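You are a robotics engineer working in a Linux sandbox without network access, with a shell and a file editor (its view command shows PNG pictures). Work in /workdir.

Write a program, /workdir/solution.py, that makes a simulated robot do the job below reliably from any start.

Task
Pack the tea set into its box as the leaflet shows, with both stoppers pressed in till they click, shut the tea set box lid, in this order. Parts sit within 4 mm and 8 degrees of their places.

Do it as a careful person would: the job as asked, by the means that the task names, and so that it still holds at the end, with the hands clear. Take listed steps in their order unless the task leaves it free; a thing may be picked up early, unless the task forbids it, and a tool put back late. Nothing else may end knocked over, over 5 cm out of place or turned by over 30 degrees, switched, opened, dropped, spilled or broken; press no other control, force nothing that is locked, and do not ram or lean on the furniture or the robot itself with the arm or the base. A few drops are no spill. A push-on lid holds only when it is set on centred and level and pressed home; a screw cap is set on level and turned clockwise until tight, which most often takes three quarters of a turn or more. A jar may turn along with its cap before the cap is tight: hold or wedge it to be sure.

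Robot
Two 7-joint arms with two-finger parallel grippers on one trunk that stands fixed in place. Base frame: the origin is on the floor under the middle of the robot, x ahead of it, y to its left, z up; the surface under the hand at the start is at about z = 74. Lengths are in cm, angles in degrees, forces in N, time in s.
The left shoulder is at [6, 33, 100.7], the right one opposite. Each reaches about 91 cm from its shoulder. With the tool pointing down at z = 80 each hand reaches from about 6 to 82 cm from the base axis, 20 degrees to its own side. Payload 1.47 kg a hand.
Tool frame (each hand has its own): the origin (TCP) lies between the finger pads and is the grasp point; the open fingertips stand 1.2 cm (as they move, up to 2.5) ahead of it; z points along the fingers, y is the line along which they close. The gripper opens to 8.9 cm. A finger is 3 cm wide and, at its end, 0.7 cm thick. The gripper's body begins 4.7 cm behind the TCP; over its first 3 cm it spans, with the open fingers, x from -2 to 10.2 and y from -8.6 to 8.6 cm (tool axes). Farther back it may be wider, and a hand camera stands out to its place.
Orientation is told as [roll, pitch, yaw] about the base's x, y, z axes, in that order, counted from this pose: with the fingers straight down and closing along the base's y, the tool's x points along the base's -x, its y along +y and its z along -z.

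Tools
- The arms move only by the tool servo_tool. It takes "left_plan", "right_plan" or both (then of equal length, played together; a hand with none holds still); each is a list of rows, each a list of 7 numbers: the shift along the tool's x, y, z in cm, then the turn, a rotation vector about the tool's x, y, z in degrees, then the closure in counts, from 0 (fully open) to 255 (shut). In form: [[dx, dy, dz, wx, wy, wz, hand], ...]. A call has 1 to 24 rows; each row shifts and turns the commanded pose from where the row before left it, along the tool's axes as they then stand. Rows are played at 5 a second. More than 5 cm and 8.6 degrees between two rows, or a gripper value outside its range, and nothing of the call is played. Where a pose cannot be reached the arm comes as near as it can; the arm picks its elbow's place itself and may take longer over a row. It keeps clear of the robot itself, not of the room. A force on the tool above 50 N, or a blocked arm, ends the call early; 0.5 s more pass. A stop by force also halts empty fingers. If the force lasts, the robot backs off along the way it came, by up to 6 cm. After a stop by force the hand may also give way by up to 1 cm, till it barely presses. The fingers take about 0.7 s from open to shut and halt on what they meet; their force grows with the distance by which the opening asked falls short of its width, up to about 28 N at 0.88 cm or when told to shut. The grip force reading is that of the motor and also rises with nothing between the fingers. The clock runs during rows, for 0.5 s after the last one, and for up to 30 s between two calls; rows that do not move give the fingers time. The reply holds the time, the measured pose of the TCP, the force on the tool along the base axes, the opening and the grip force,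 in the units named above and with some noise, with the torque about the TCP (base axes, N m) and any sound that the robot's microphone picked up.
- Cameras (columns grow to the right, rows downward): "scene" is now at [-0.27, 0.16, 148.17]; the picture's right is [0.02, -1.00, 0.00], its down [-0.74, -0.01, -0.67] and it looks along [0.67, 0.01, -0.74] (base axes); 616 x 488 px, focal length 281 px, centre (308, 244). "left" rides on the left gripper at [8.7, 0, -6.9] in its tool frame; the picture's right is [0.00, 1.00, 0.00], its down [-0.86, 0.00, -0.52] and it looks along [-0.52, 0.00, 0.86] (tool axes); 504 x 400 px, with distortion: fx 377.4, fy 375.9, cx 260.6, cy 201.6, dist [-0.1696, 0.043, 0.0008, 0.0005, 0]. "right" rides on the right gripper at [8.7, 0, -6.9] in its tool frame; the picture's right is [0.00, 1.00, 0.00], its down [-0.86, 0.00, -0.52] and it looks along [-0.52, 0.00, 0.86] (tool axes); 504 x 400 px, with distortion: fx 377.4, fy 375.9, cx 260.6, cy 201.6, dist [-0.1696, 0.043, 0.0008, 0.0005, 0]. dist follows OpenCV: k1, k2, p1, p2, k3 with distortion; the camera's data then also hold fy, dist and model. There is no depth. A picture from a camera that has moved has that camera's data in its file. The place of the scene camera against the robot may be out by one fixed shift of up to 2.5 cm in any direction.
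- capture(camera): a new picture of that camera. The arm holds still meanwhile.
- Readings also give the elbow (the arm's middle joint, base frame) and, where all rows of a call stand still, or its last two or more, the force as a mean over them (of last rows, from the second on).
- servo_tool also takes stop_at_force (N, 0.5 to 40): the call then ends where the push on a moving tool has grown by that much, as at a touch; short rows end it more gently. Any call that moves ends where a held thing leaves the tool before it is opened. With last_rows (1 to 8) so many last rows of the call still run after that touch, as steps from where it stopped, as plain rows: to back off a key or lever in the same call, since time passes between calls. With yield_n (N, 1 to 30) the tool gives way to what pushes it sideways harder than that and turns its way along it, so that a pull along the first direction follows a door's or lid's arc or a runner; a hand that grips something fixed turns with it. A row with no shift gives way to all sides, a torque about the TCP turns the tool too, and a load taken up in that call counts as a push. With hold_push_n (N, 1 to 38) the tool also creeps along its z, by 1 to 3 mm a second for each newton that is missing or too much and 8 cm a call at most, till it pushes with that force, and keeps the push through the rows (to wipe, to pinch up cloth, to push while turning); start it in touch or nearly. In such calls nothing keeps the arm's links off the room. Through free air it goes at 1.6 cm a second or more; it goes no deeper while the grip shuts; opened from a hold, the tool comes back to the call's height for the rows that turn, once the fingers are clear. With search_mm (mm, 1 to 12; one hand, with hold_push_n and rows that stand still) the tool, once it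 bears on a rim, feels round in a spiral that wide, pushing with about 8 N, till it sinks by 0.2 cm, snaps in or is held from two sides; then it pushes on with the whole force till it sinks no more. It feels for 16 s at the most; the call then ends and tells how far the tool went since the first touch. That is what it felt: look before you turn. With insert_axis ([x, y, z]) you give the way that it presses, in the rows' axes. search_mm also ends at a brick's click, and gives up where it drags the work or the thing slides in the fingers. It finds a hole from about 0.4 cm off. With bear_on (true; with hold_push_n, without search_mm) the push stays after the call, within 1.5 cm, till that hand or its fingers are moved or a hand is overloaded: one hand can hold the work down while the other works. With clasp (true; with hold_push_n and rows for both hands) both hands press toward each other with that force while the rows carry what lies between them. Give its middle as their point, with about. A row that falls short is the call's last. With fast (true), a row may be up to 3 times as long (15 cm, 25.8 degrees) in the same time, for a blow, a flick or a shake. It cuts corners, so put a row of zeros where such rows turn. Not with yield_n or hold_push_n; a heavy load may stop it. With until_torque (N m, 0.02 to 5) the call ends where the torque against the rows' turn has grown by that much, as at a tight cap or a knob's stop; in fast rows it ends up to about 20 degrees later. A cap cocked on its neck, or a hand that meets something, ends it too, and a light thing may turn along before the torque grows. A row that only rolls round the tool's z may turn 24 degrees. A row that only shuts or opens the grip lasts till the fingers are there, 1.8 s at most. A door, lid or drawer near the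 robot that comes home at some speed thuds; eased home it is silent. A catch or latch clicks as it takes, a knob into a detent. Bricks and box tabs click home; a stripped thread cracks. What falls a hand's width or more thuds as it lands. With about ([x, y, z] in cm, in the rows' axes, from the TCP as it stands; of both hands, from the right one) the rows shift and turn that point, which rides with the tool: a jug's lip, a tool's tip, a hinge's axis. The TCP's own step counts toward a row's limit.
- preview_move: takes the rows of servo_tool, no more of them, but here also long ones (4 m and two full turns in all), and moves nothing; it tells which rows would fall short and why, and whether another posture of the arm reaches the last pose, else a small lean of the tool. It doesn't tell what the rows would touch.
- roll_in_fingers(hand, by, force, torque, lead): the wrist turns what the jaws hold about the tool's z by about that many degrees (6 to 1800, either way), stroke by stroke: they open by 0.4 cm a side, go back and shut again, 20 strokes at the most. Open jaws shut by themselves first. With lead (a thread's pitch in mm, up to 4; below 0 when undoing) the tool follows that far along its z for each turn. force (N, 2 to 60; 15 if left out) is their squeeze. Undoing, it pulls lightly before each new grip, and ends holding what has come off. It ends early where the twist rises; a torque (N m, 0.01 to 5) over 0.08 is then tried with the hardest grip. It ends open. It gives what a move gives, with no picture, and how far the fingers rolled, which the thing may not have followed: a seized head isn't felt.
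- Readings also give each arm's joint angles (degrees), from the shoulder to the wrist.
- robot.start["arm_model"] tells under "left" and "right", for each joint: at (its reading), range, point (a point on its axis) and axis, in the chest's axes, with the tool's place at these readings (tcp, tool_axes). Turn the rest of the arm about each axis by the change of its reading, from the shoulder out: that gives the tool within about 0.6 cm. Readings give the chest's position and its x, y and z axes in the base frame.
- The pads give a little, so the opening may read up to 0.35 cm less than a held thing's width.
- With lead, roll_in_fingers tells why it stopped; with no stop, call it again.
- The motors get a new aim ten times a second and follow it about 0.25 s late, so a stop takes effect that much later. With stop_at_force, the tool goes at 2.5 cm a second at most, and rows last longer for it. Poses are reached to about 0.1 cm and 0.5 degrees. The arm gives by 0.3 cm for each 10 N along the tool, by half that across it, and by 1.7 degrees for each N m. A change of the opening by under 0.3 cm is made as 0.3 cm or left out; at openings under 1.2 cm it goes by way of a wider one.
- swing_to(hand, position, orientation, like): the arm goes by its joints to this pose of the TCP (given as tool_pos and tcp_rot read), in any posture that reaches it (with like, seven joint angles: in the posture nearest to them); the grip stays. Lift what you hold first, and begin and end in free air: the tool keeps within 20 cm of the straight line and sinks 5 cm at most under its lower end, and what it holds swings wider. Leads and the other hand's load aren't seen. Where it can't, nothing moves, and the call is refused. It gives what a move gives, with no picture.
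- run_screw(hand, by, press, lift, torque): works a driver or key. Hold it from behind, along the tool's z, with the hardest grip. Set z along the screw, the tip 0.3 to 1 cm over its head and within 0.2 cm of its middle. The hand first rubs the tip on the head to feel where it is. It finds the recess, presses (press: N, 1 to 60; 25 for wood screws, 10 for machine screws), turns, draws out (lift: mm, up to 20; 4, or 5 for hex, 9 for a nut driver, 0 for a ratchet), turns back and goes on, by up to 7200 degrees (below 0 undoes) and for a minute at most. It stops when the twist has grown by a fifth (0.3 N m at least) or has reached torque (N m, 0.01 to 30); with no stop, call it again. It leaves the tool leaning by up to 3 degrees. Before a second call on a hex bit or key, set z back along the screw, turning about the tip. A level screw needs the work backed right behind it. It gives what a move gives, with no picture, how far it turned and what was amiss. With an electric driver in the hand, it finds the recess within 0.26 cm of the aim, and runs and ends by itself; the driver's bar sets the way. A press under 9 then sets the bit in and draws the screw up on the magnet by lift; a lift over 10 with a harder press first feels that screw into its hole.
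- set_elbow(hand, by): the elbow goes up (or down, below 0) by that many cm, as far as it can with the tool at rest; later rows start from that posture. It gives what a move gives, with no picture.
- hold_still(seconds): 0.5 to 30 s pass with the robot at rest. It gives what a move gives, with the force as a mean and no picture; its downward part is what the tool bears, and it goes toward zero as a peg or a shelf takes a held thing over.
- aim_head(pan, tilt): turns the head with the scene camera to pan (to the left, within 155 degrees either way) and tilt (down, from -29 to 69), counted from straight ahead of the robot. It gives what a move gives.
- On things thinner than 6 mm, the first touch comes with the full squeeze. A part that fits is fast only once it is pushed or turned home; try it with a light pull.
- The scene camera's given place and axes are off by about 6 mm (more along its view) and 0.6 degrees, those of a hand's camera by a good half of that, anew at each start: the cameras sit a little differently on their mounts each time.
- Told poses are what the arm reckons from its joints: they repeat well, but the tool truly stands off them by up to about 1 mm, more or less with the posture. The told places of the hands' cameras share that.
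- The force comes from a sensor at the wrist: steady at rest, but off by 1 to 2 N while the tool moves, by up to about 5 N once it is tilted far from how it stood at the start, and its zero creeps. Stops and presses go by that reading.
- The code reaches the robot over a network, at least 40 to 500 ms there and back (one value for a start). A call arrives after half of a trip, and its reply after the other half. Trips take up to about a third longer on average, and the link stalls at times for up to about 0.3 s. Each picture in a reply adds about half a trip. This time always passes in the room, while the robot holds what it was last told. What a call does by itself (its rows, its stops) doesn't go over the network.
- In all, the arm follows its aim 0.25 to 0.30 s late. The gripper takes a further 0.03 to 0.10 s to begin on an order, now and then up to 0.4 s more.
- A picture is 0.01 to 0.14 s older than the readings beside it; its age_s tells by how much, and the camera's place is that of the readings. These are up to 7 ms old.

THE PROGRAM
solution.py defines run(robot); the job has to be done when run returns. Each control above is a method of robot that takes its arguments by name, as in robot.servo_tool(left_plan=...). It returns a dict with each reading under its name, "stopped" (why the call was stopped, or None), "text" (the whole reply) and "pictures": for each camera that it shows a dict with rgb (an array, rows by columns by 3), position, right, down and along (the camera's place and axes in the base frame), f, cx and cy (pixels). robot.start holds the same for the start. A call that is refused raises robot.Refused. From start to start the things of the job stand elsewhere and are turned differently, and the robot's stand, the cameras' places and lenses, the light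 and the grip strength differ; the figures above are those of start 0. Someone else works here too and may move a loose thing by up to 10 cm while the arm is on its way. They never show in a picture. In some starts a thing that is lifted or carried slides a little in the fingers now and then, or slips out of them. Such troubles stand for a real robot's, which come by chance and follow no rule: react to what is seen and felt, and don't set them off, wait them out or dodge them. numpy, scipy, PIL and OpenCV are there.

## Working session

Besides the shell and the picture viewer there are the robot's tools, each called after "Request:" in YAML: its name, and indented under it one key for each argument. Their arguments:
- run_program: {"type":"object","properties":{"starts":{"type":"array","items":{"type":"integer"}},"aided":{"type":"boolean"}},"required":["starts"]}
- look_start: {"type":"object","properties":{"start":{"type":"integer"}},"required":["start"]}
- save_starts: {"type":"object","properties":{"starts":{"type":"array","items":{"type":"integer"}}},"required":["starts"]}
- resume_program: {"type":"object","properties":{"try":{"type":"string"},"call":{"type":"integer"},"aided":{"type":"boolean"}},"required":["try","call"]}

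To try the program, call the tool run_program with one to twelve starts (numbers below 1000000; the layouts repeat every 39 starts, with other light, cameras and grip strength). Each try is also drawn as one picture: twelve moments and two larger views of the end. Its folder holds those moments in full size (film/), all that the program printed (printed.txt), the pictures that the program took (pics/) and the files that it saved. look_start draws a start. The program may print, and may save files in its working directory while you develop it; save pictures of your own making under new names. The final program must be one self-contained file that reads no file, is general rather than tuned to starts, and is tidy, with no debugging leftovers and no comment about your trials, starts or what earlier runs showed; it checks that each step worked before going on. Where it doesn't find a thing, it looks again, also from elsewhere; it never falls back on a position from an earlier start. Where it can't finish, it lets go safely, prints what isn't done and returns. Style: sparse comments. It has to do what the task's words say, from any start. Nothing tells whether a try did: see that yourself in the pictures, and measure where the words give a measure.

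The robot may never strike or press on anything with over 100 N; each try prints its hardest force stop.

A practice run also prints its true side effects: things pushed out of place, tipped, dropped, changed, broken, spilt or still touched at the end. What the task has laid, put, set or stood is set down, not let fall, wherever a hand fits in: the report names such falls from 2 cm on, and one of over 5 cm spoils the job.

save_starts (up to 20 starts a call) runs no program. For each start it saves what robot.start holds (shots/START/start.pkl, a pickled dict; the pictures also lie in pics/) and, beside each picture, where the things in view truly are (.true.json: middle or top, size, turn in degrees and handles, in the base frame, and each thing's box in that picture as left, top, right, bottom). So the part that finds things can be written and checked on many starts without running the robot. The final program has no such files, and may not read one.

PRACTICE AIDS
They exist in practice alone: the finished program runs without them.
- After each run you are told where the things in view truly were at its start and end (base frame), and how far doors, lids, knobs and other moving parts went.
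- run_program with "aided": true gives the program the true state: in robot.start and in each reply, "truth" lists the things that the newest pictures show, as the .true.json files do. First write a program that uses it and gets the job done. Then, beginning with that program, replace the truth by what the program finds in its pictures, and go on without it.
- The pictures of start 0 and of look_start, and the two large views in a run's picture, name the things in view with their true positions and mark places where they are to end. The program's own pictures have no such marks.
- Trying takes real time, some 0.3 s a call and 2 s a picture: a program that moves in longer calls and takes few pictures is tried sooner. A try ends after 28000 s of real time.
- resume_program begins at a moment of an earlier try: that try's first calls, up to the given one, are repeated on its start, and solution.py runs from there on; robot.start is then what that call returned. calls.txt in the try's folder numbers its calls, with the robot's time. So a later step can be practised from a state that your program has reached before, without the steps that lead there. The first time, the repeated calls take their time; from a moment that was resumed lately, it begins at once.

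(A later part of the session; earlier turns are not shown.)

```bash
cd /workdir/dev; ./tr.sh 029_start69 82 100 230; echo; ./tr.sh 029_start44 108 131 230 | grep -v "^ "; ./tr.sh 029_start53 42 46 | grep -v "^ "; ./tr.sh 029_start64 79 83 | grep -v "^ "
```

```text
82 169 l park>go>swing 0 [27.96 48.04 112.02] [0.2 10.1 -170.1] F [0.3 -0.3 0.1] o 6.66 0.2 
83 171 r travel>go>grip 1 [28. -47.98 111.96] [0.1 10.2 170.1] F [0. 0.2 0.] o 6.37 0.0 
84 173 r travel>go>swing 0 [62.24 -27.05 84.37] [-0.2 -0.1 163.1] F [-0.1 0.5 -0.3] o 6.37 0.1 
85 PIC 26 right reach_for>look>look
 judge []
 ## note missing | extra 
!! Setback: the pitcher is not where it was seen
86 176 r travel>go>swing 0 [64.47 -32.08 84.46] [0. -0.1 167.8] F [0.4 0. -0.1] o 6.37 0.0 
87 PIC 27 right reach_for>look>look
 judge [('pitcher', 0.82, 1.0, [-0.08, 0.1]), ('pot', 0.31, 1.0, [-0.3, 0.75]), ('cup', 0.36, 1.0, [1.03, -0.1])]
 ## reach_for ('pitcher', ([64.37, -32. , 74.]), -43, 'right', ([64.37, -32. , 80.44, -12.97, 0.]), ([63.45, -7.68, 81.23, -64.81, 0.]), (0.0), ('true', [0.02, -0.12, -0.03], 'yaw', 0, 'tilt', 0, 'box', [0.12, 0.1]))
88 178 r take>align>line 3 [64.38 -31.98 83.45] [0. 0. 167.3] F [0.2 0.3 -0.2] o 6.37 0.0 
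89 180 r pack>take>line 8 [64.33 -31.97 80.4] [0. 0. 167.3] F [-0.1 0.2 -0.1] o 6.37 0.0 
90 181 r pack>take>grip 1 [64.33 -31.98 80.43] [0. 0. 167.2] F [0.1 -0.1 0.8] o 5.28 28.2 
91 183 r pack>take>line 6 [64.38 -31.99 84.4] [0. 0. 167.3] F [0.2 0.2 -0.1] o 4.16 0.1 STOP row 6 (right hand): the held thing left the tool; the commanded pose is now the
!! Setback: lifting the pitcher was stopped: STOP row 6 (right hand): the held thing left the tool; the commanded pose is now the measured one
92 185 r attempt>recover>line 6 [64.33 -31.97 89.41] [0. 0. 167.3] F [0.2 0.3 -0.1] o 4.16 0.1 
93 187 r travel>go>swing 0 [60.64 -31.11 95.61] [0.3 31.2 166.4] F [0.6 0.1 -0.2] o 4.16 0.1 
94 188 r travel>go>grip 1 [60.71 -31.11 95.59] [0.2 31.2 166.4] F [0.2 0.1 0.1] o 8.9 0.1 
95 PIC 28 right close_up>look>look
 ## note missing pitcher | extra 
96 191 r travel>go>swing 0 [60.73 -30.83 87.54] [0.3 31.1 163.] F [0. 0.2 -0.4] o 8.9 0.1 
97 PIC 29 right close_up>look>look
 ## note missing pitcher | extra 
 ## seek ('pitcher', ([64.42, -32. , 77.97]), [('celadon pitcher', [63.3, -38.2, 76.8], 95)])
98 196 r travel>go>swing 0 [49.47 -43.83 98.56] [0.1 31. -131.4] F [0. 0.3 -0.1] o 8.9 0.2 
99 PIC 30 right survey>look>look
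 ## note missing pitcher | extra 
100 201 r travel>go>swing 0 [82.24 -31.58 93.7] [-0.2 59.8 -125.1] F [0.2 0.1 -0.2] o 8.9 0.0 

108 PIC 29 left reach_for>look>look
109 223 l take>align>line 3 [79.8 41.12 81.38] [0. 11.9 -156.5] F [0.1 0.3 0.5] o 8.44 0.0 
110 226 l pack>take>line 8 [79.84 41.13 78.34] [0. 11.9 -156.5] F [0.1 0.5 0.4] o 8.44 0.0 
111 227 l pack>take>grip 1 [79.84 41.1 78.39] [0.1 11.9 -156.5] F [-0.2 -0.3 1.2] o 7.22 27.6 
112 229 l pack>take>line 5 [79.86 41.11 82.4] [0. 11.9 -156.5] F [0.2 0.3 -0.7] o 7.22 27.9 
113 232 l carry>go>swing 0 [73.47 41.19 85.82] [0.1 12.3 -147.8] F [-0.8 0.7 -0.4] o 6.14 0.1 stopped (left hand): the held thing left the tool; the commanded pose is now the measured 
!! Setback: the left hand did not arrive: stopped (left hand): the held thing left the tool; the commanded pose is now the measured one
114 234 l attempt>recover>line 6 [73.64 41.1 91.02] [0.2 12.4 -148.] F [0. 0.4 0.3] o 6.14 0.1 
115 236 l travel>go>swing 0 [69.8 38.87 95.61] [0.1 31.1 -149.1] F [0.1 0.9 0.4] o 6.14 0.1 
116 237 l travel>go>grip 1 [69.78 38.97 95.56] [0. 31. -149.1] F [0.3 1. 0.5] o 8.84 0.0 
117 PIC 30 left close_up>look>look
118 240 l travel>go>grip 1 [69.78 38.97 95.56] [0. 31. -149.1] F [0.4 0.9 0.5] o 8.44 0.2 
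119 242 l travel>go>swing 0 [78.47 41.67 82.42] [-0.1 12.2 -138.1] F [-0.1 0.6 0.4] o 8.44 0.0 
120 PIC 31 left reach_for>look>look
!! Setback: the pot is not where it was seen
121 245 l travel>go>swing 0 [86.31 42.5 83.59] [-0.2 35.7 -137.6] F [0. 1. 0.2] o 8.44 0.0 
122 246 l travel>go>swing 0 [86.32 42.5 82.19] [-0.1 35.8 -137.6] F [0.1 1.4 0.4] o 8.44 0.2 
123 PIC 32 left reach_for>look>look
124 249 l take>align>line 3 [86.22 42.55 81.15] [-0.1 35.8 -137.6] F [0.3 1.3 0.7] o 8.44 0.0 
125 251 l pack>take>line 7 [86.21 42.57 78.23] [-0.1 35.9 -137.6] F [0.1 1.3 0.6] o 8.44 0.0 
126 252 l pack>take>grip 1 [86.21 42.56 78.2] [-0.1 35.8 -138.1] F [0.3 1.4 0.6] o 7.22 25.3 
127 254 l pack>take>line 5 [86.22 42.52 82.24] [-0.1 35.8 -138.1] F [0.2 1.4 0.4] o 6.25 0.1 STOP row 5 (left hand): the held thing left the tool; the commanded pose is now the 
!! Setback: lifting the pot was stopped: STOP row 5 (left hand): the held thing left the tool; the commanded pose is now the measured one
128 256 l attempt>recover>line 6 [86.22 42.49 87.19] [-0.1 35.8 -138.1] F [0.2 1.5 0.5] o 6.25 0.1 
129 258 l travel>go>swing 0 [83.5 40.07 95.59] [0.2 31. -138.] F [-0.1 1. 0.5] o 6.25 0.0 
130 259 l travel>go>grip 1 [83.44 40. 95.6] [0.1 30.9 -138.] F [0.2 1.1 0.4] o 8.84 0.1 
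131 PIC 33 left close_up>look>look
42 92 r pack>take>line 7 [47.01 -27.76 78.88] [-0.2 0.1 -90.] F [0.3 0. 0.2] o 6.66 0.0 
43 93 r pack>take>grip 1 [47.01 -27.77 78.89] [-0.2 0.1 -90.] F [-0.1 -0.1 0.5] o 5.47 25.6 
44 94 r pack>take>line 6 [46.99 -27.78 82.09] [-0.2 0.1 -90.] F [-0.1 -0.1 0.1] o 4.49 0.1 STOP row 5 (right hand): the held thing left the tool; the commanded pose is now the
!! Setback: lifting the white caddy was stopped: STOP row 5 (right hand): the held thing left the tool; the commanded pose is now the measured one
45 96 r attempt>recover>line 6 [46.95 -27.76 87.14] [0. 0.1 -90.] F [0.1 0. 0.] o 4.49 0.0 
46 98 r travel>go>swing 0 [46.91 -31.62 95.56] [-0.1 30.8 -90.6] F [-0.2 0.6 0.] o 4.49 0.0 
79 148 r pack>take>line 8 [50.27 -23.29 80.42] [0. 0.1 -177.4] F [0.2 0.2 -0.2] o 6.31 0.1 
80 149 r pack>take>grip 1 [50.27 -23.29 80.44] [0. 0.1 -177.4] F [0.3 0.1 0.2] o 5.28 27.8 
81 151 r pack>take>line 5 [50.25 -23.32 84.48] [0. 0.1 -177.4] F [-0.1 0.2 -0.1] o 4.2 0.0 STOP row 5 (right hand): the held thing left the tool; the commanded pose is now the
!! Setback: lifting the pitcher was stopped: STOP row 5 (right hand): the held thing left the tool; the commanded pose is now the measured one
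82 153 r attempt>recover>line 6 [50.22 -23.31 89.51] [0. 0.1 -177.4] F [0. 0.3 -0.5] o 4.2 0.1 
83 154 r travel>go>swing 0 [46.41 -23.6 95.65] [-0.1 31.1 -175.9] F [0.6 0.4 0.3] o 4.2 0.0 
```

```bash
cd /workdir/dev; cat > c7.py <<'EOF'
from ed import *
sub(G,"STIFFNESS = 12      # of the arm, in N/cm\n","YIELDING = 0.03     # cm by which the hand gives way to the lid for each N\n")
sub(F,'''    give: float = 0             # by how much they yield away from the hinge
''','''    give: np.ndarray = field(default_factory=lambda: np.zeros(2))       # how far they yield in the lid's plane
''')
sub(F,"self.give * lid_frame(box, angle)[:3, 1]","lid_frame(box, angle)[:3, :2] @ self.give")
sub(G,"move.arm, self.world, 0, 0\n","move.arm, self.world, 0, np.zeros(2)\n")
cut(G,"            # The box is light, so the hand","        world.angle = end",
'''            # The box is light, so the hand yields to any pull in the lid's plane.
            pull = (arm.read('wrist_force') - move.idle) @ lid_frame(world.box, world.angle)[:3, :2]
            move.give = move.give + np.clip(YIELDING * pull, -0.3, 0.3)
''')
sub(G,"np.linspace(3.6, -1.6, 22)]), stop_at_force=3)","np.linspace(3.6, -0.8, 16)]), stop_at_force=7)")
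cut(F,"    def towing(self, part, arms):","            free = self.room(arm, states.reshape(-1, 5), 0",
'''    def towing(self, part, arms):
        """For a scoop that lies across the reach: an arm, and the states in which its shut fingers tow it.

        They hook one end round, or, where they cannot get behind it, stroke it nearer by its top.
        """
        def unhindered(poses):
            middle = apply(poses, grid(np.linspace(-4.5, 4.5, 5), [0], [2.5]))
            return poses[np.minimum.accumulate(self.world.gaps(middle, np.full(5, 1.2), TRUNK, part)) > 0]

        options = []
        for end, arm in itertools.product((1, -1), arms if part.kind is SCOOP else ()):
            far = np.sign(part.pose[:3, 1] @ (part.at - arm.chain.shoulder))
            poses, costs = unhindered(np.array([part.pose @ frame((-5 * end, 0, 0), -far * end * a) @ frame((5 * end, 0, 0))
                                                for a in range(0, 56, 5)])), []
            for pose in poses:
                with moved(part, pose):
                    costs.append(min(self.taking_cost(part, [arm]), 5))
            paths = [(np.mean(costs[last - 2:last + 2]) + 0.1 * last, apply(poses[:last + 1], [(4 * end, 2 * far, 1.5)])[:, 0], 1.15)
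                     for last in range(3, len(poses)) if costs[last] < 5]
            if len(unhindered(part.pose[None] @ frame((0, -2.2 * far, 0)))):
                paths.append((9, apply(part.pose, [(4 * end, (0.8 - d) * far, 1.5) for d in range(5)]), 0.7))
            for cost, path, dip in paths:
                if (states := self.towing_states(part, arm, path, dip)) is not None:
                    options.append((cost + self.misgivings(arm, states[1]), arm, states))
        return min(options, key=lambda option: option[0])[1:] if options else None

    def towing_states(self, part, arm, path, dip):
        """States that lower the near face of the shut fingers onto the path and lead it along, or None."""
        tilts, path = np.arange(14, 53, 2), np.r_[path[:1] + UP * HOVER, path]
        face = np.c_[0 * tilts - 1.5, 0 * tilts, tip_ahead(0) - dip / cos(tilts)]
        for swivel in (0, 20, -20, 40, -40):
            states = np.c_[np.zeros((len(tilts), 3)), 0 * tilts + bearing(part.at - arm.chain.shoulder) + swivel, tilts]
            states = np.array([shifted(states, point - apply(tool_frame(states), face[:, None])[:, 0]) for point in path])
''')
sub(F,"ignore=part).reshape(len(corners), -1) > 0.1","ignore=part).reshape(len(path), -1) > 0.1")
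sub(F,"return states[np.arange(len(corners)), choice]","return states[np.arange(len(path)), choice]")
cut(G,"    def tow(self, part):","    def set_down",
'''    def tow(self, part):
        """Pull and turn a scoop that cannot be gripped as it lies."""
        planner, world, arms = self.planner, self.world, self.free_arms()
        if not planner.towing(part, arms):
            return False
        self.close_up(part.at)
        for _ in range(4):
            part = next(iter(world.loose(SCOOP)), None)
            if not (plan := part and planner.taking_cost(part, arms) == np.inf and planner.towing(part, arms)):
                break
            arm, states = plan
            self.travel(arm, states[0], 0)
            on_top = arm.line(states[1], 0.4, stop_at_force=2)
            lift = arm.state[2] - states[1, 2] - 0.35 if on_top else 0
            if arm.follow(tool_frame(shifted(states[1:], UP * lift)), stop_at_force=12):
                planner.setbacks.append((arm, states[1]))
            arm.line(shifted(arm.state, UP * 3))
            world.forget(part, 14)
            self.close_up(part.at)
        return True

''')
cut(G,"        for looks in range(4):\n            way = self.planner.way(part, target","    def inspect",
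'''        for looks in range(4):
            way = self.planner.way(part, target, self.free_arms())
            if way is None:
                raise Mishap(f'no grip for the {part.kind.name}')
            hover = shifted(way.take, UP * HOVER)
            if looks and norm((way.arm.state - hover) * [1, 1, 1, 0.06, 0.06]) < 1.5:
                break
            self.travel(way.arm, hover, part.kind.gape)
            if looks < 3:
                self.inspect(self.look(way.arm), part)
        return way

''')
cut(G,"        while seat := next((seat for seat in world.empty_seats() if tries[seat] < 8","        for _ in range(0 if world.empty_seats() else 5):",
'''        for limit in (6, 10):
            while seat := next((seat for seat in world.empty_seats() if tries[seat] < limit and world.ready_for(seat)), None):
                tries[seat] += 1
                if self.attempt(self.bring_lid_to, LID_OPEN):
                    self.attempt(self.fill, seat)
''')
sub(G,'''                for part in sorted(blocked, key=costs.get):
                    if part in world.parts:
                        self.stage(part, self.seat_for(part))
''','''                for part in sorted(blocked, key=costs.get):
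                    if part in world.parts and self.stage(part, self.seat_for(part)) and part not in world.parts:
                        for towed in world.loose(SCOOP):
                            self.stage(towed, self.seat_for(towed))
''')
EOF
python3 c7.py; cat > b1.py <<'EOF'
def body(pk, w, robot):
    arm = pk.arms[0]; w.angle = 108
    def angle():
        pk.look_from_head(); return [q.get('now') for q in robot.truth if 'box lid' in q['name']]
    for a in (88, 84, 80, 76, 73, 70):
        m = pk.planner.lid_move([arm], w.angle, a)
        pk.take_lid(m); pk.swing_lid(m); held = angle(); F = arm.read('wrist_force') - m.idle; pk.let_lid_go(arm); robot.hold_still(seconds=2); now = angle()
        _print(a, held, now, F, m.give); w.angle = now[0]
        if w.angle < 50: break
EOF
./py resume.py 029_start50 110 b1.py; python3 -c "
import pickle;P=pickle.load(open('/workdir/runs/029_start50/pics.pkl','rb'));print([t for t in P[44]['truth'] if 'box' in t['name']])"
```

```text
[{'name': 'tea set box', 'centre': [65.6, 3.0, 75.8], 'size': [36.4, 22.4, 3.7], 'yaw': -95.0, 'tilt': 0, 'foot_top_z': [74.0, 77.7]}]
```

```bash
cd /workdir; ls; ls src dev; wc -l src/*; cat dev/build.sh; cat src/a_models.py
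```

```text
dev
pics
runs
shots
solution.py
src
start0
dev:
b1.py
ba.py
ba2.py
build.sh
c1.py
c2.py
c3.py
c4.py
c5.py
c6.py
c7.py
cal0.pkl
cam.py
close.py
col.py
crop.py
cturn.py
data.py
e1.py
e2.py
ed.py
ed1.py
exp_common.py
false.png
feat.py
feat2.py
feat3.py
flip.py
k0.py
kin.py
lay.py
lay2.py
lay3.py
lib0.py
load.py
m0.png
m1.png
m2.png
m3.png
miss.png
mk.py
mkclose.py
mkexp.py
mkset.py
mock.py
mont.py
mont2.py
ortho.py
pics.py
pit2.py
pot2.py
potset.py
prof.py
prof2.py
py
replay.py
resume.py
show.py
side.py
side2.py
stubs.py
sumrun.py
t.py
t1.py
t2.py
t3.py
t4.py
t69.py
tbox.py
tclose.py
tclose2.py
tdet.py
tgrip.py
thead.py
tlid.py
tlip.py
tlip2.py
tload.py
tno.py
tplan.py
tpolar.py
tr.sh
trace.py
treach.py
tscene.py
tscoop.py
tsit.py
tturn.py
tworld.py
v.png
v2.png

src:
a_models.py
b_arm.py
c_vision.py
d_scene.py
e_world.py
f_plan.py
g_job.py
   311 src/a_models.py
   223 src/b_arm.py
   388 src/c_vision.py
    86 src/d_scene.py
   169 src/e_world.py
   324 src/f_plan.py
   609 src/g_job.py
  2110 total
#!/bin/sh
cd /workdir; cat src/*.py > solution.py; [ "$1" = final ] || cat dev/trace.py >> solution.py; python3 -c "import ast;ast.parse(open('solution.py').read())"
"""Pack the tea set into its box as the leaflet shows, then shut the lid.

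Units are cm, degrees and N. A tool state is (x, y, z, heading, tilt): the TCP, the compass
direction of the hand's camera side, and how far the fingers swing up toward that side.
"""
import copy
import itertools
from collections import Counter
from contextlib import contextmanager, suppress
from dataclasses import dataclass, field, replace

import cv2
import numpy as np
from scipy import ndimage
from scipy.optimize import minimize
from scipy.sparse.csgraph import dijkstra
from scipy.spatial.transform import Rotation

TABLE, TABLE_DEPTH = 74.0, 70.0
UP = np.array([0.0, 0.0, 1.0])
DOWN = np.diag([-1.0, 1.0, -1.0])
SIDES = {'left': 1, 'right': -1}
OPEN = 8.88


class Mishap(Exception):
    """A step did not work out."""


# ---------------------------------------------------------------- geometry

def sin(a):
    return np.sin(np.radians(a))


def cos(a):
    return np.cos(np.radians(a))


def wrap(a, period=360):
    return (a + period / 2) % period - period / 2


def bearing(v):
    return np.degrees(np.arctan2(v[..., 1], v[..., 0]))


def norm(v):
    return np.linalg.norm(v, axis=-1)


def grid(*axes):
    return np.stack(np.meshgrid(*axes, indexing='ij'), -1).reshape(-1, len(axes)).astype(float)


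def frame(position=(0, 0, 0), turn=(0, 0, 0)):
    """4x4 transform from a position and a rotation vector, or a turn about z."""
    T = np.eye(4)
    T[:3, 3] = position
    T[:3, :3] = cv2.Rodrigues(np.radians(UP * turn if np.isscalar(turn) else np.array(turn, float)))[0]
    return T


def apply(T, points):
    return np.asarray(points, float) @ np.swapaxes(T[..., :3, :3], -1, -2) + (
        T[:3, 3] if T.ndim == 2 else T[:, None, :3, 3])


def inverse(T):
    return np.linalg.inv(T)


def twist(T):
    return np.r_[T[:3, 3], Rotation.from_matrix(T[:3, :3]).as_rotvec(degrees=True)]


def yaw_of(T):
    return float(bearing(T[:2, 0]))


def lean_of(T):
    return float(np.degrees(np.arccos(np.clip(T[2, 2], -1, 1))))


def tool_frame(state):
    state = np.asarray(state, float)
    ch, sh, ct, st = cos(state[..., 3]), sin(state[..., 3]), cos(state[..., 4]), sin(state[..., 4])
    T = np.zeros(state.shape[:-1] + (4, 4))
    T[..., :3, 0] = np.stack([ch * ct, sh * ct, st], -1)
    T[..., :3, 1] = np.stack([sh, -ch, 0 * sh], -1)
    T[..., :3, 2] = np.stack([ch * st, sh * st, -ct], -1)
    T[..., :3, 3] = state[..., :3]
    T[..., 3, 3] = 1
    return T


def shifted(state, by):
    out = np.array(state, float)
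    out[..., :3] += by
    return out


def backed_off(state, distance):
    return shifted(state, -distance * tool_frame(state)[..., :3, 2])


def between(a, b, step, turn):
    """States after a up to b, no farther apart than step and turn."""
    d = np.subtract(b, a)
    n = int(np.ceil(max(norm(d[:3]) / step, norm(d[3:]) / turn, 1e-6)))
    return a + np.arange(1, n + 1)[:, None] / n * d


def circle(r, z, n=32, centre=(0, 0)):
    a = np.arange(n) * 360 / n
    return np.c_[centre[0] + r * cos(a), centre[1] + r * sin(a), np.full(n, z)]


def outline(corners, step=None, closed=True):
    """Edge samples (point, tangent) along a polygon whose inside lies to its left."""
    corners = np.array(corners, float)
    if step is None:
        tangent = np.roll(corners, -1, 0) - np.roll(corners, 1, 0) if closed else np.gradient(corners, axis=0)
        return np.stack([corners, tangent / norm(tangent)[:, None]], 1)
    ends = zip(corners, np.roll(corners, -1, 0) if closed else corners[1:])
    return np.array([(a + (b - a) * (i + 0.5) / n, (b - a) / norm(b - a)) for a, b in ends
                     for n in [int(np.ceil(norm(b - a) / step))] for i in range(n)])


def rectangle(x0, x1, y0, y1, z):
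    return np.array([(x0, y0, z), (x1, y0, z), (x1, y1, z), (x0, y1, z)], float)


def cuboid(T, x, y, z):
    """A convex solid as six planes (normal, offset)."""
    normals = np.r_[T[:3, :3].T, -T[:3, :3].T]
    return np.c_[normals, normals @ T[:3, 3] + [x[1], y[1], z[1], -x[0], -y[0], -z[0]]]


# ---------------------------------------------------------------- the things

# Ranges of hue, saturation and brightness (in logs of the channels' ratios), counted from the table's.
ANY = (-999, 999)
GLARE, MIRRORED_BOX = (ANY, (0, 0.13), (0.15, 9)), ((110, 190), (0.1, 0.7), (-1.3, -0.45))
COLOURS = {
    'celadon': [((0, 56), (0.1, 0.4), ANY)],
    'orange': [((124, 152), (0.42, 1.4), ANY)],
    'clay': [((143, 167), (0.14, 0.45), (-1.3, -0.1))],
    'bamboo': [((110, 128), (0.33, 0.78), ANY)],
    'white': [((70, 140), (0.035, 0.17), (-0.25, 9)), GLARE],
    'black': [(ANY, (0, 0.13), (-9, -0.25)), MIRRORED_BOX],
    'gloss': [(ANY, (0, 0.3), (-1.25, -0.3)), MIRRORED_BOX],
    'glare': [GLARE],
    'mesh': [(ANY, (0, 0.11), (-0.5, 9))],
    'leaf': [((50, 115), (0.15, 0.7), ANY), GLARE],
    'shade': [(ANY, ANY, (-9, -0.2))],
    'hollow': [(ANY, (0, 0.15), (-9, -0.85))],
}
NO_EDGES = np.zeros((0, 2, 3))


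@dataclass(eq=False)
class Kind:
    name: str
    colour: str
    profile: list               # (radius, height) from the foot up
    width: float                # between the pads
    tips: float                 # height of the fingertips over the foot
    contact: float              # height at which the pads bear
    heart: tuple                # (radius, height, colour) of a telling patch on top
    rings: list = ()            # (radius, height) of edges inside the silhouette
    marks: np.ndarray = None    # edges that show how it is turned
    period: int = 0             # turn after which it looks the same, 0 if round
    askew: dict = None          # the cost of each allowed heading of the grip against its x axis
    lobes: list = ()            # (x, radius, foot, top) of what stands out from the body
    cloud: np.ndarray = None
    tubes: list = ()

    def __post_init__(self):
        self.r, self.z = np.array(self.profile, float).T
        self.radius, self.height = self.r.max(), self.z.max()
        self.askew = self.askew or dict.fromkeys(range(0, 360, 15), 0)
        self.round = self.cloud is None
        if self.round:
            # The upright walls of the black glaze mirror the table, so only what lies above them shows.
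            lowest = self.z[self.r == self.radius].max() if self.colour == 'black' else 0
            self.cloud = np.vstack([circle(r, z, 56) for r, z in self.profile if z >= lowest])
        self.patch = ('hollow', self.height) if self.heart[2] == 'hollow' else (self.colour, self.cloud[:, 2].mean())
        self.inner = np.concatenate([NO_EDGES] + [outline(circle(r, z)) for r, z in self.rings])
        self.marks = NO_EDGES if self.marks is None else self.marks
        self.columns = np.array([(0, self.radius, 0, self.height), *self.lobes])
        self.hull = np.vstack([circle(r, z, 8, (x, 0)) for x, r, *ends in self.columns for z in ends] + [(0, 0, 0)])
        self.extent = np.abs(self.hull[:, 0]).max()
        self.gape = min(self.width + 1.2, OPEN)


def pot_tubes():
    """Middle line and radius of the handle and of the spout."""
    a = np.linspace(60, 275, 24)
    handle = np.c_[-4.1 + 1.23 * cos(a), 0 * a, 2.88 + 1.32 * sin(a), 0 * a + 0.42]
    return [handle, np.linspace((3.45, 0, 3.75, 0.78), (3.95, 0, 4.45, 0.36), 5)]


def pitcher_marks():
    """The outer and the inner edge of the rim, with the lip."""
    a = np.arange(-180, 180, 4)
    lip = np.exp(-(a / 18)**2)
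    return np.r_[outline(np.c_[-(2.6 + 0.51 * lip) * cos(a), -(2.6 + 0.51 * lip) * sin(a), 0 * a + 5.15]),
                 outline(np.c_[-2.25 * cos(a), -2.25 * sin(a), 5.11 - 0.79 * lip][::-1])]


def pet_marks():
    corners = [(1.42, 0, 2.7), (0.8, 0.46, 2.75), (0.54, 0.54, 2.75), (0.46, 0.8, 2.75)]
    return outline(np.vstack([apply(frame(turn=a), corners) for a in range(0, 360, 90)]), 0.3)


def caddy(colour):
    return Kind(f'{colour} caddy', colour, [(2.0, 0), (2.67, 0.67), (2.77, 1.0), (2.77, 3.3), (2.73, 3.56),
                                            (2.0, 4.5), (2.0, 5.0)], 5.45, 2.7, 3.1,
                (1.3, 5.0, 'hollow' if colour == 'black' else 'shade'), [(1.66, 5.0)])


def stopper(colour):
    return Kind(f'{colour} stopper', colour, [(1.3, 0), (1.55, 0.8), (2.05, 0.82), (2.05, 1.97), (1.98, 2.05),
                                              (1.0, 2.2)], 4.05, 1.05, 1.7,
                (1.0, 2.2, 'gloss' if colour == 'black' else 'glare'))


SIDEWAYS = {a + b: 1.2 * (abs(b) > 30) for a in (0, 180) for b in (-45, -30, 0, 30, 45)}
POT = Kind('pot', 'celadon', [(1.9, 0), (2.95, 0.57), (3.53, 1.59), (3.65, 2.5), (3.45, 3.33), (3.06, 4.0),
                              (2.14, 4.76)], 7.2, 2.3, 2.55, (1.3, 4.54, 'shade'), [(1.7, 4.54)],
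           outline(circle(0.21, 4.55, 10, (4.04, 0))), 360, SIDEWAYS, [(-4.75, 1.0, 1.2, 4.6), (3.4, 1.0, 2.0, 4.8)],
           tubes=pot_tubes())
PITCHER = Kind('pitcher', 'celadon', [(2.04, 0), (2.86, 0.97), (2.91, 1.25), (2.91, 2.53), (2.5, 4.2), (2.61, 5.1),
                                      (2.5, 5.25)], 5.2, 4.2, 4.9, (1.5, 5.07, 'shade'), [(2.25, 5.07)],
               pitcher_marks(), 360, SIDEWAYS)
STRAINER = Kind('strainer', 'celadon', [(1.62, 0), (1.98, 0.95), (2.91, 1.14), (2.97, 2.3), (2.8, 2.43)],
                5.9, 1.2, 2.0, (0.9, 0.94, 'mesh'), [(1.67, 0.94)])
POT_LID = Kind('pot lid', 'celadon', [(1.45, 0), (1.6, 0.65), (2.01, 0.78), (2.02, 0.9), (1.7, 1.2), (0.4, 1.5),
                                      (0.56, 2.15), (0.38, 2.6), (0.1, 2.74)], 1.15, 1.6, 2.15, (1.4, 1.3, 'celadon'), (),
               outline(circle(0.16, 1.33, 8, (1.02, 0))), 360)
CUP = Kind('cup', 'celadon', [(1.3, 0), (2.05, 0.67), (2.26, 1.15), (2.38, 2.4), (2.55, 2.8), (2.45, 2.94)],
           5.05, 1.95, 2.7, (1.0, 1.5, 'celadon'))
PET = Kind('tea pet', 'orange', [(1.36, 0), (1.84, 0.35), (2.0, 0.6), (2.03, 1.3), (1.95, 1.95), (1.83, 2.19),
                                 (1.1, 2.44)], 4.0, 1.05, 1.45, (0.55, 2.75, 'leaf'), (), pet_marks(), 90)
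REST = Kind('lid rest', 'clay', [(1.57, 0), (1.66, 0.3), (1.68, 0.6), (1.4, 1.6), (1.58, 2.48), (1.52, 2.58)],
            3.1, 1.4, 2.3, (0.7, 2.6, 'clay'))
SCOOP = Kind('scoop', 'bamboo', [(1.5, 0), (1.5, 1.5)], 3.0, 0.65, 1.25, (0.8, 0.5, 'bamboo'),
             period=180, askew={0: 0, 180: 0}, lobes=[(x, 1.7, 0, 1.5) for x in (-4.4, -2.2, 2.2, 4.4)],
             cloud=np.array([(x, 1.5 * cos(a), 1.5 - 1.5 * sin(a)) for x in (-5.5, 5.5) for a in range(0, 181, 15)]))
WHITE_CADDY, BLACK_CADDY = caddy('white'), caddy('black')
STOPPERS = WHITE_STOPPER, BLACK_STOPPER = stopper('white'), stopper('black')
FAINT = {BLACK_CADDY: 1.35, BLACK_STOPPER: 1.12, POT: 1.15}    # makes up for edges that hardly show

# The box: origin on the table under its middle, y toward the hinge.
HALF_X, HALF_Y, RIM, FOAM = 18.2, 11.2, 3.7, 3.38
LID_DEPTH, TAB, TAB_WIDTH = 4.5, (0, 23.55, 0.3), 3.2
LID_OPEN, LID_POISED = 108, 68      # angles at which the lid stands by itself
LEAFLET = np.array([(-21, -9.65, 0), (21, -9.65, 0), (21, 5.7, 26.5), (-21, 5.7, 26.5)])     # its printed face


@dataclass(eq=False)
class Seat:
    kind: Kind
    at: tuple                   # of the part's foot, in the box or on its host
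    radius: float = 0           # of the pocket
    host: Kind = None


SEATS = [Seat(WHITE_CADDY, (13.7, 6, 0.8), 2.865), Seat(BLACK_CADDY, (-13.7, 6, 0.8), 2.865),
         Seat(PITCHER, (6.1, 6, 0.8), 3.03), Seat(POT, (-3, 6, 0.8), 3.785),
         Seat(WHITE_STOPPER, (0, 0, 4.2), host=WHITE_CADDY), Seat(BLACK_STOPPER, (0, 0, 4.2), host=BLACK_CADDY),
         Seat(STRAINER, (0, 0, 4.2), host=PITCHER), Seat(POT_LID, (0, 0, 3.85), host=POT),
         Seat(REST, (12, -0.9, 2.2), 1.82), Seat(SCOOP, (0.5, -1.3, 2.8)), Seat(PET, (-12, -0.9, 2.2), 2.16),
         *[Seat(CUP, (5.85 * (i - 2.5), -7.1, 1.9), 2.48) for i in range(6)]]
KINDS = list(dict.fromkeys(seat.kind for seat in SEATS))


def box_edges():
    pockets = np.concatenate([outline(circle(s.radius, FOAM, 40, s.at)) for s in SEATS if s.radius])
    slot = (np.abs(pockets[:, 0, 0] + 3) < 4) & (np.abs(pockets[:, 0, 1] - 6) < 1.5)
    return np.r_[pockets[~slot], outline(rectangle(-5.14, 6.14, -2.94, 0.34, FOAM), 0.4),
                 outline([(-6.9, 7.05, FOAM), (-9.1, 7.05, FOAM), (-9.1, 4.95, FOAM), (-6.9, 4.95, FOAM)], 0.4, False)]


BOX_EDGES = box_edges()
WALL_EDGES = outline(rectangle(0.4 - HALF_X, HALF_X - 0.4, 0.4 - HALF_Y, HALF_Y - 0.4, FOAM)[::-1], 1.0)


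def lid_frame(box, angle):
    """Origin on the hinge, y away from it along the lid, z out through the lid's top."""
    return box @ frame((0, HALF_Y, RIM), (-angle, 0, 0)) @ frame(turn=180)


@dataclass(eq=False)
class Part:
    kind: Kind
    pose: np.ndarray
    votes: dict = field(default_factory=dict)
    trust: float = 0            # how sure it is that it stands there
    weight: float = 0           # how well its place was seen
    turn_weight: float = 0      # how well its turn was seen
    seat: Seat = None

    @property
    def sure(self):
        return self.trust > 0.5 or self.seat is not None

    @property
    def at(self):
        return self.pose[:3, 3]
```

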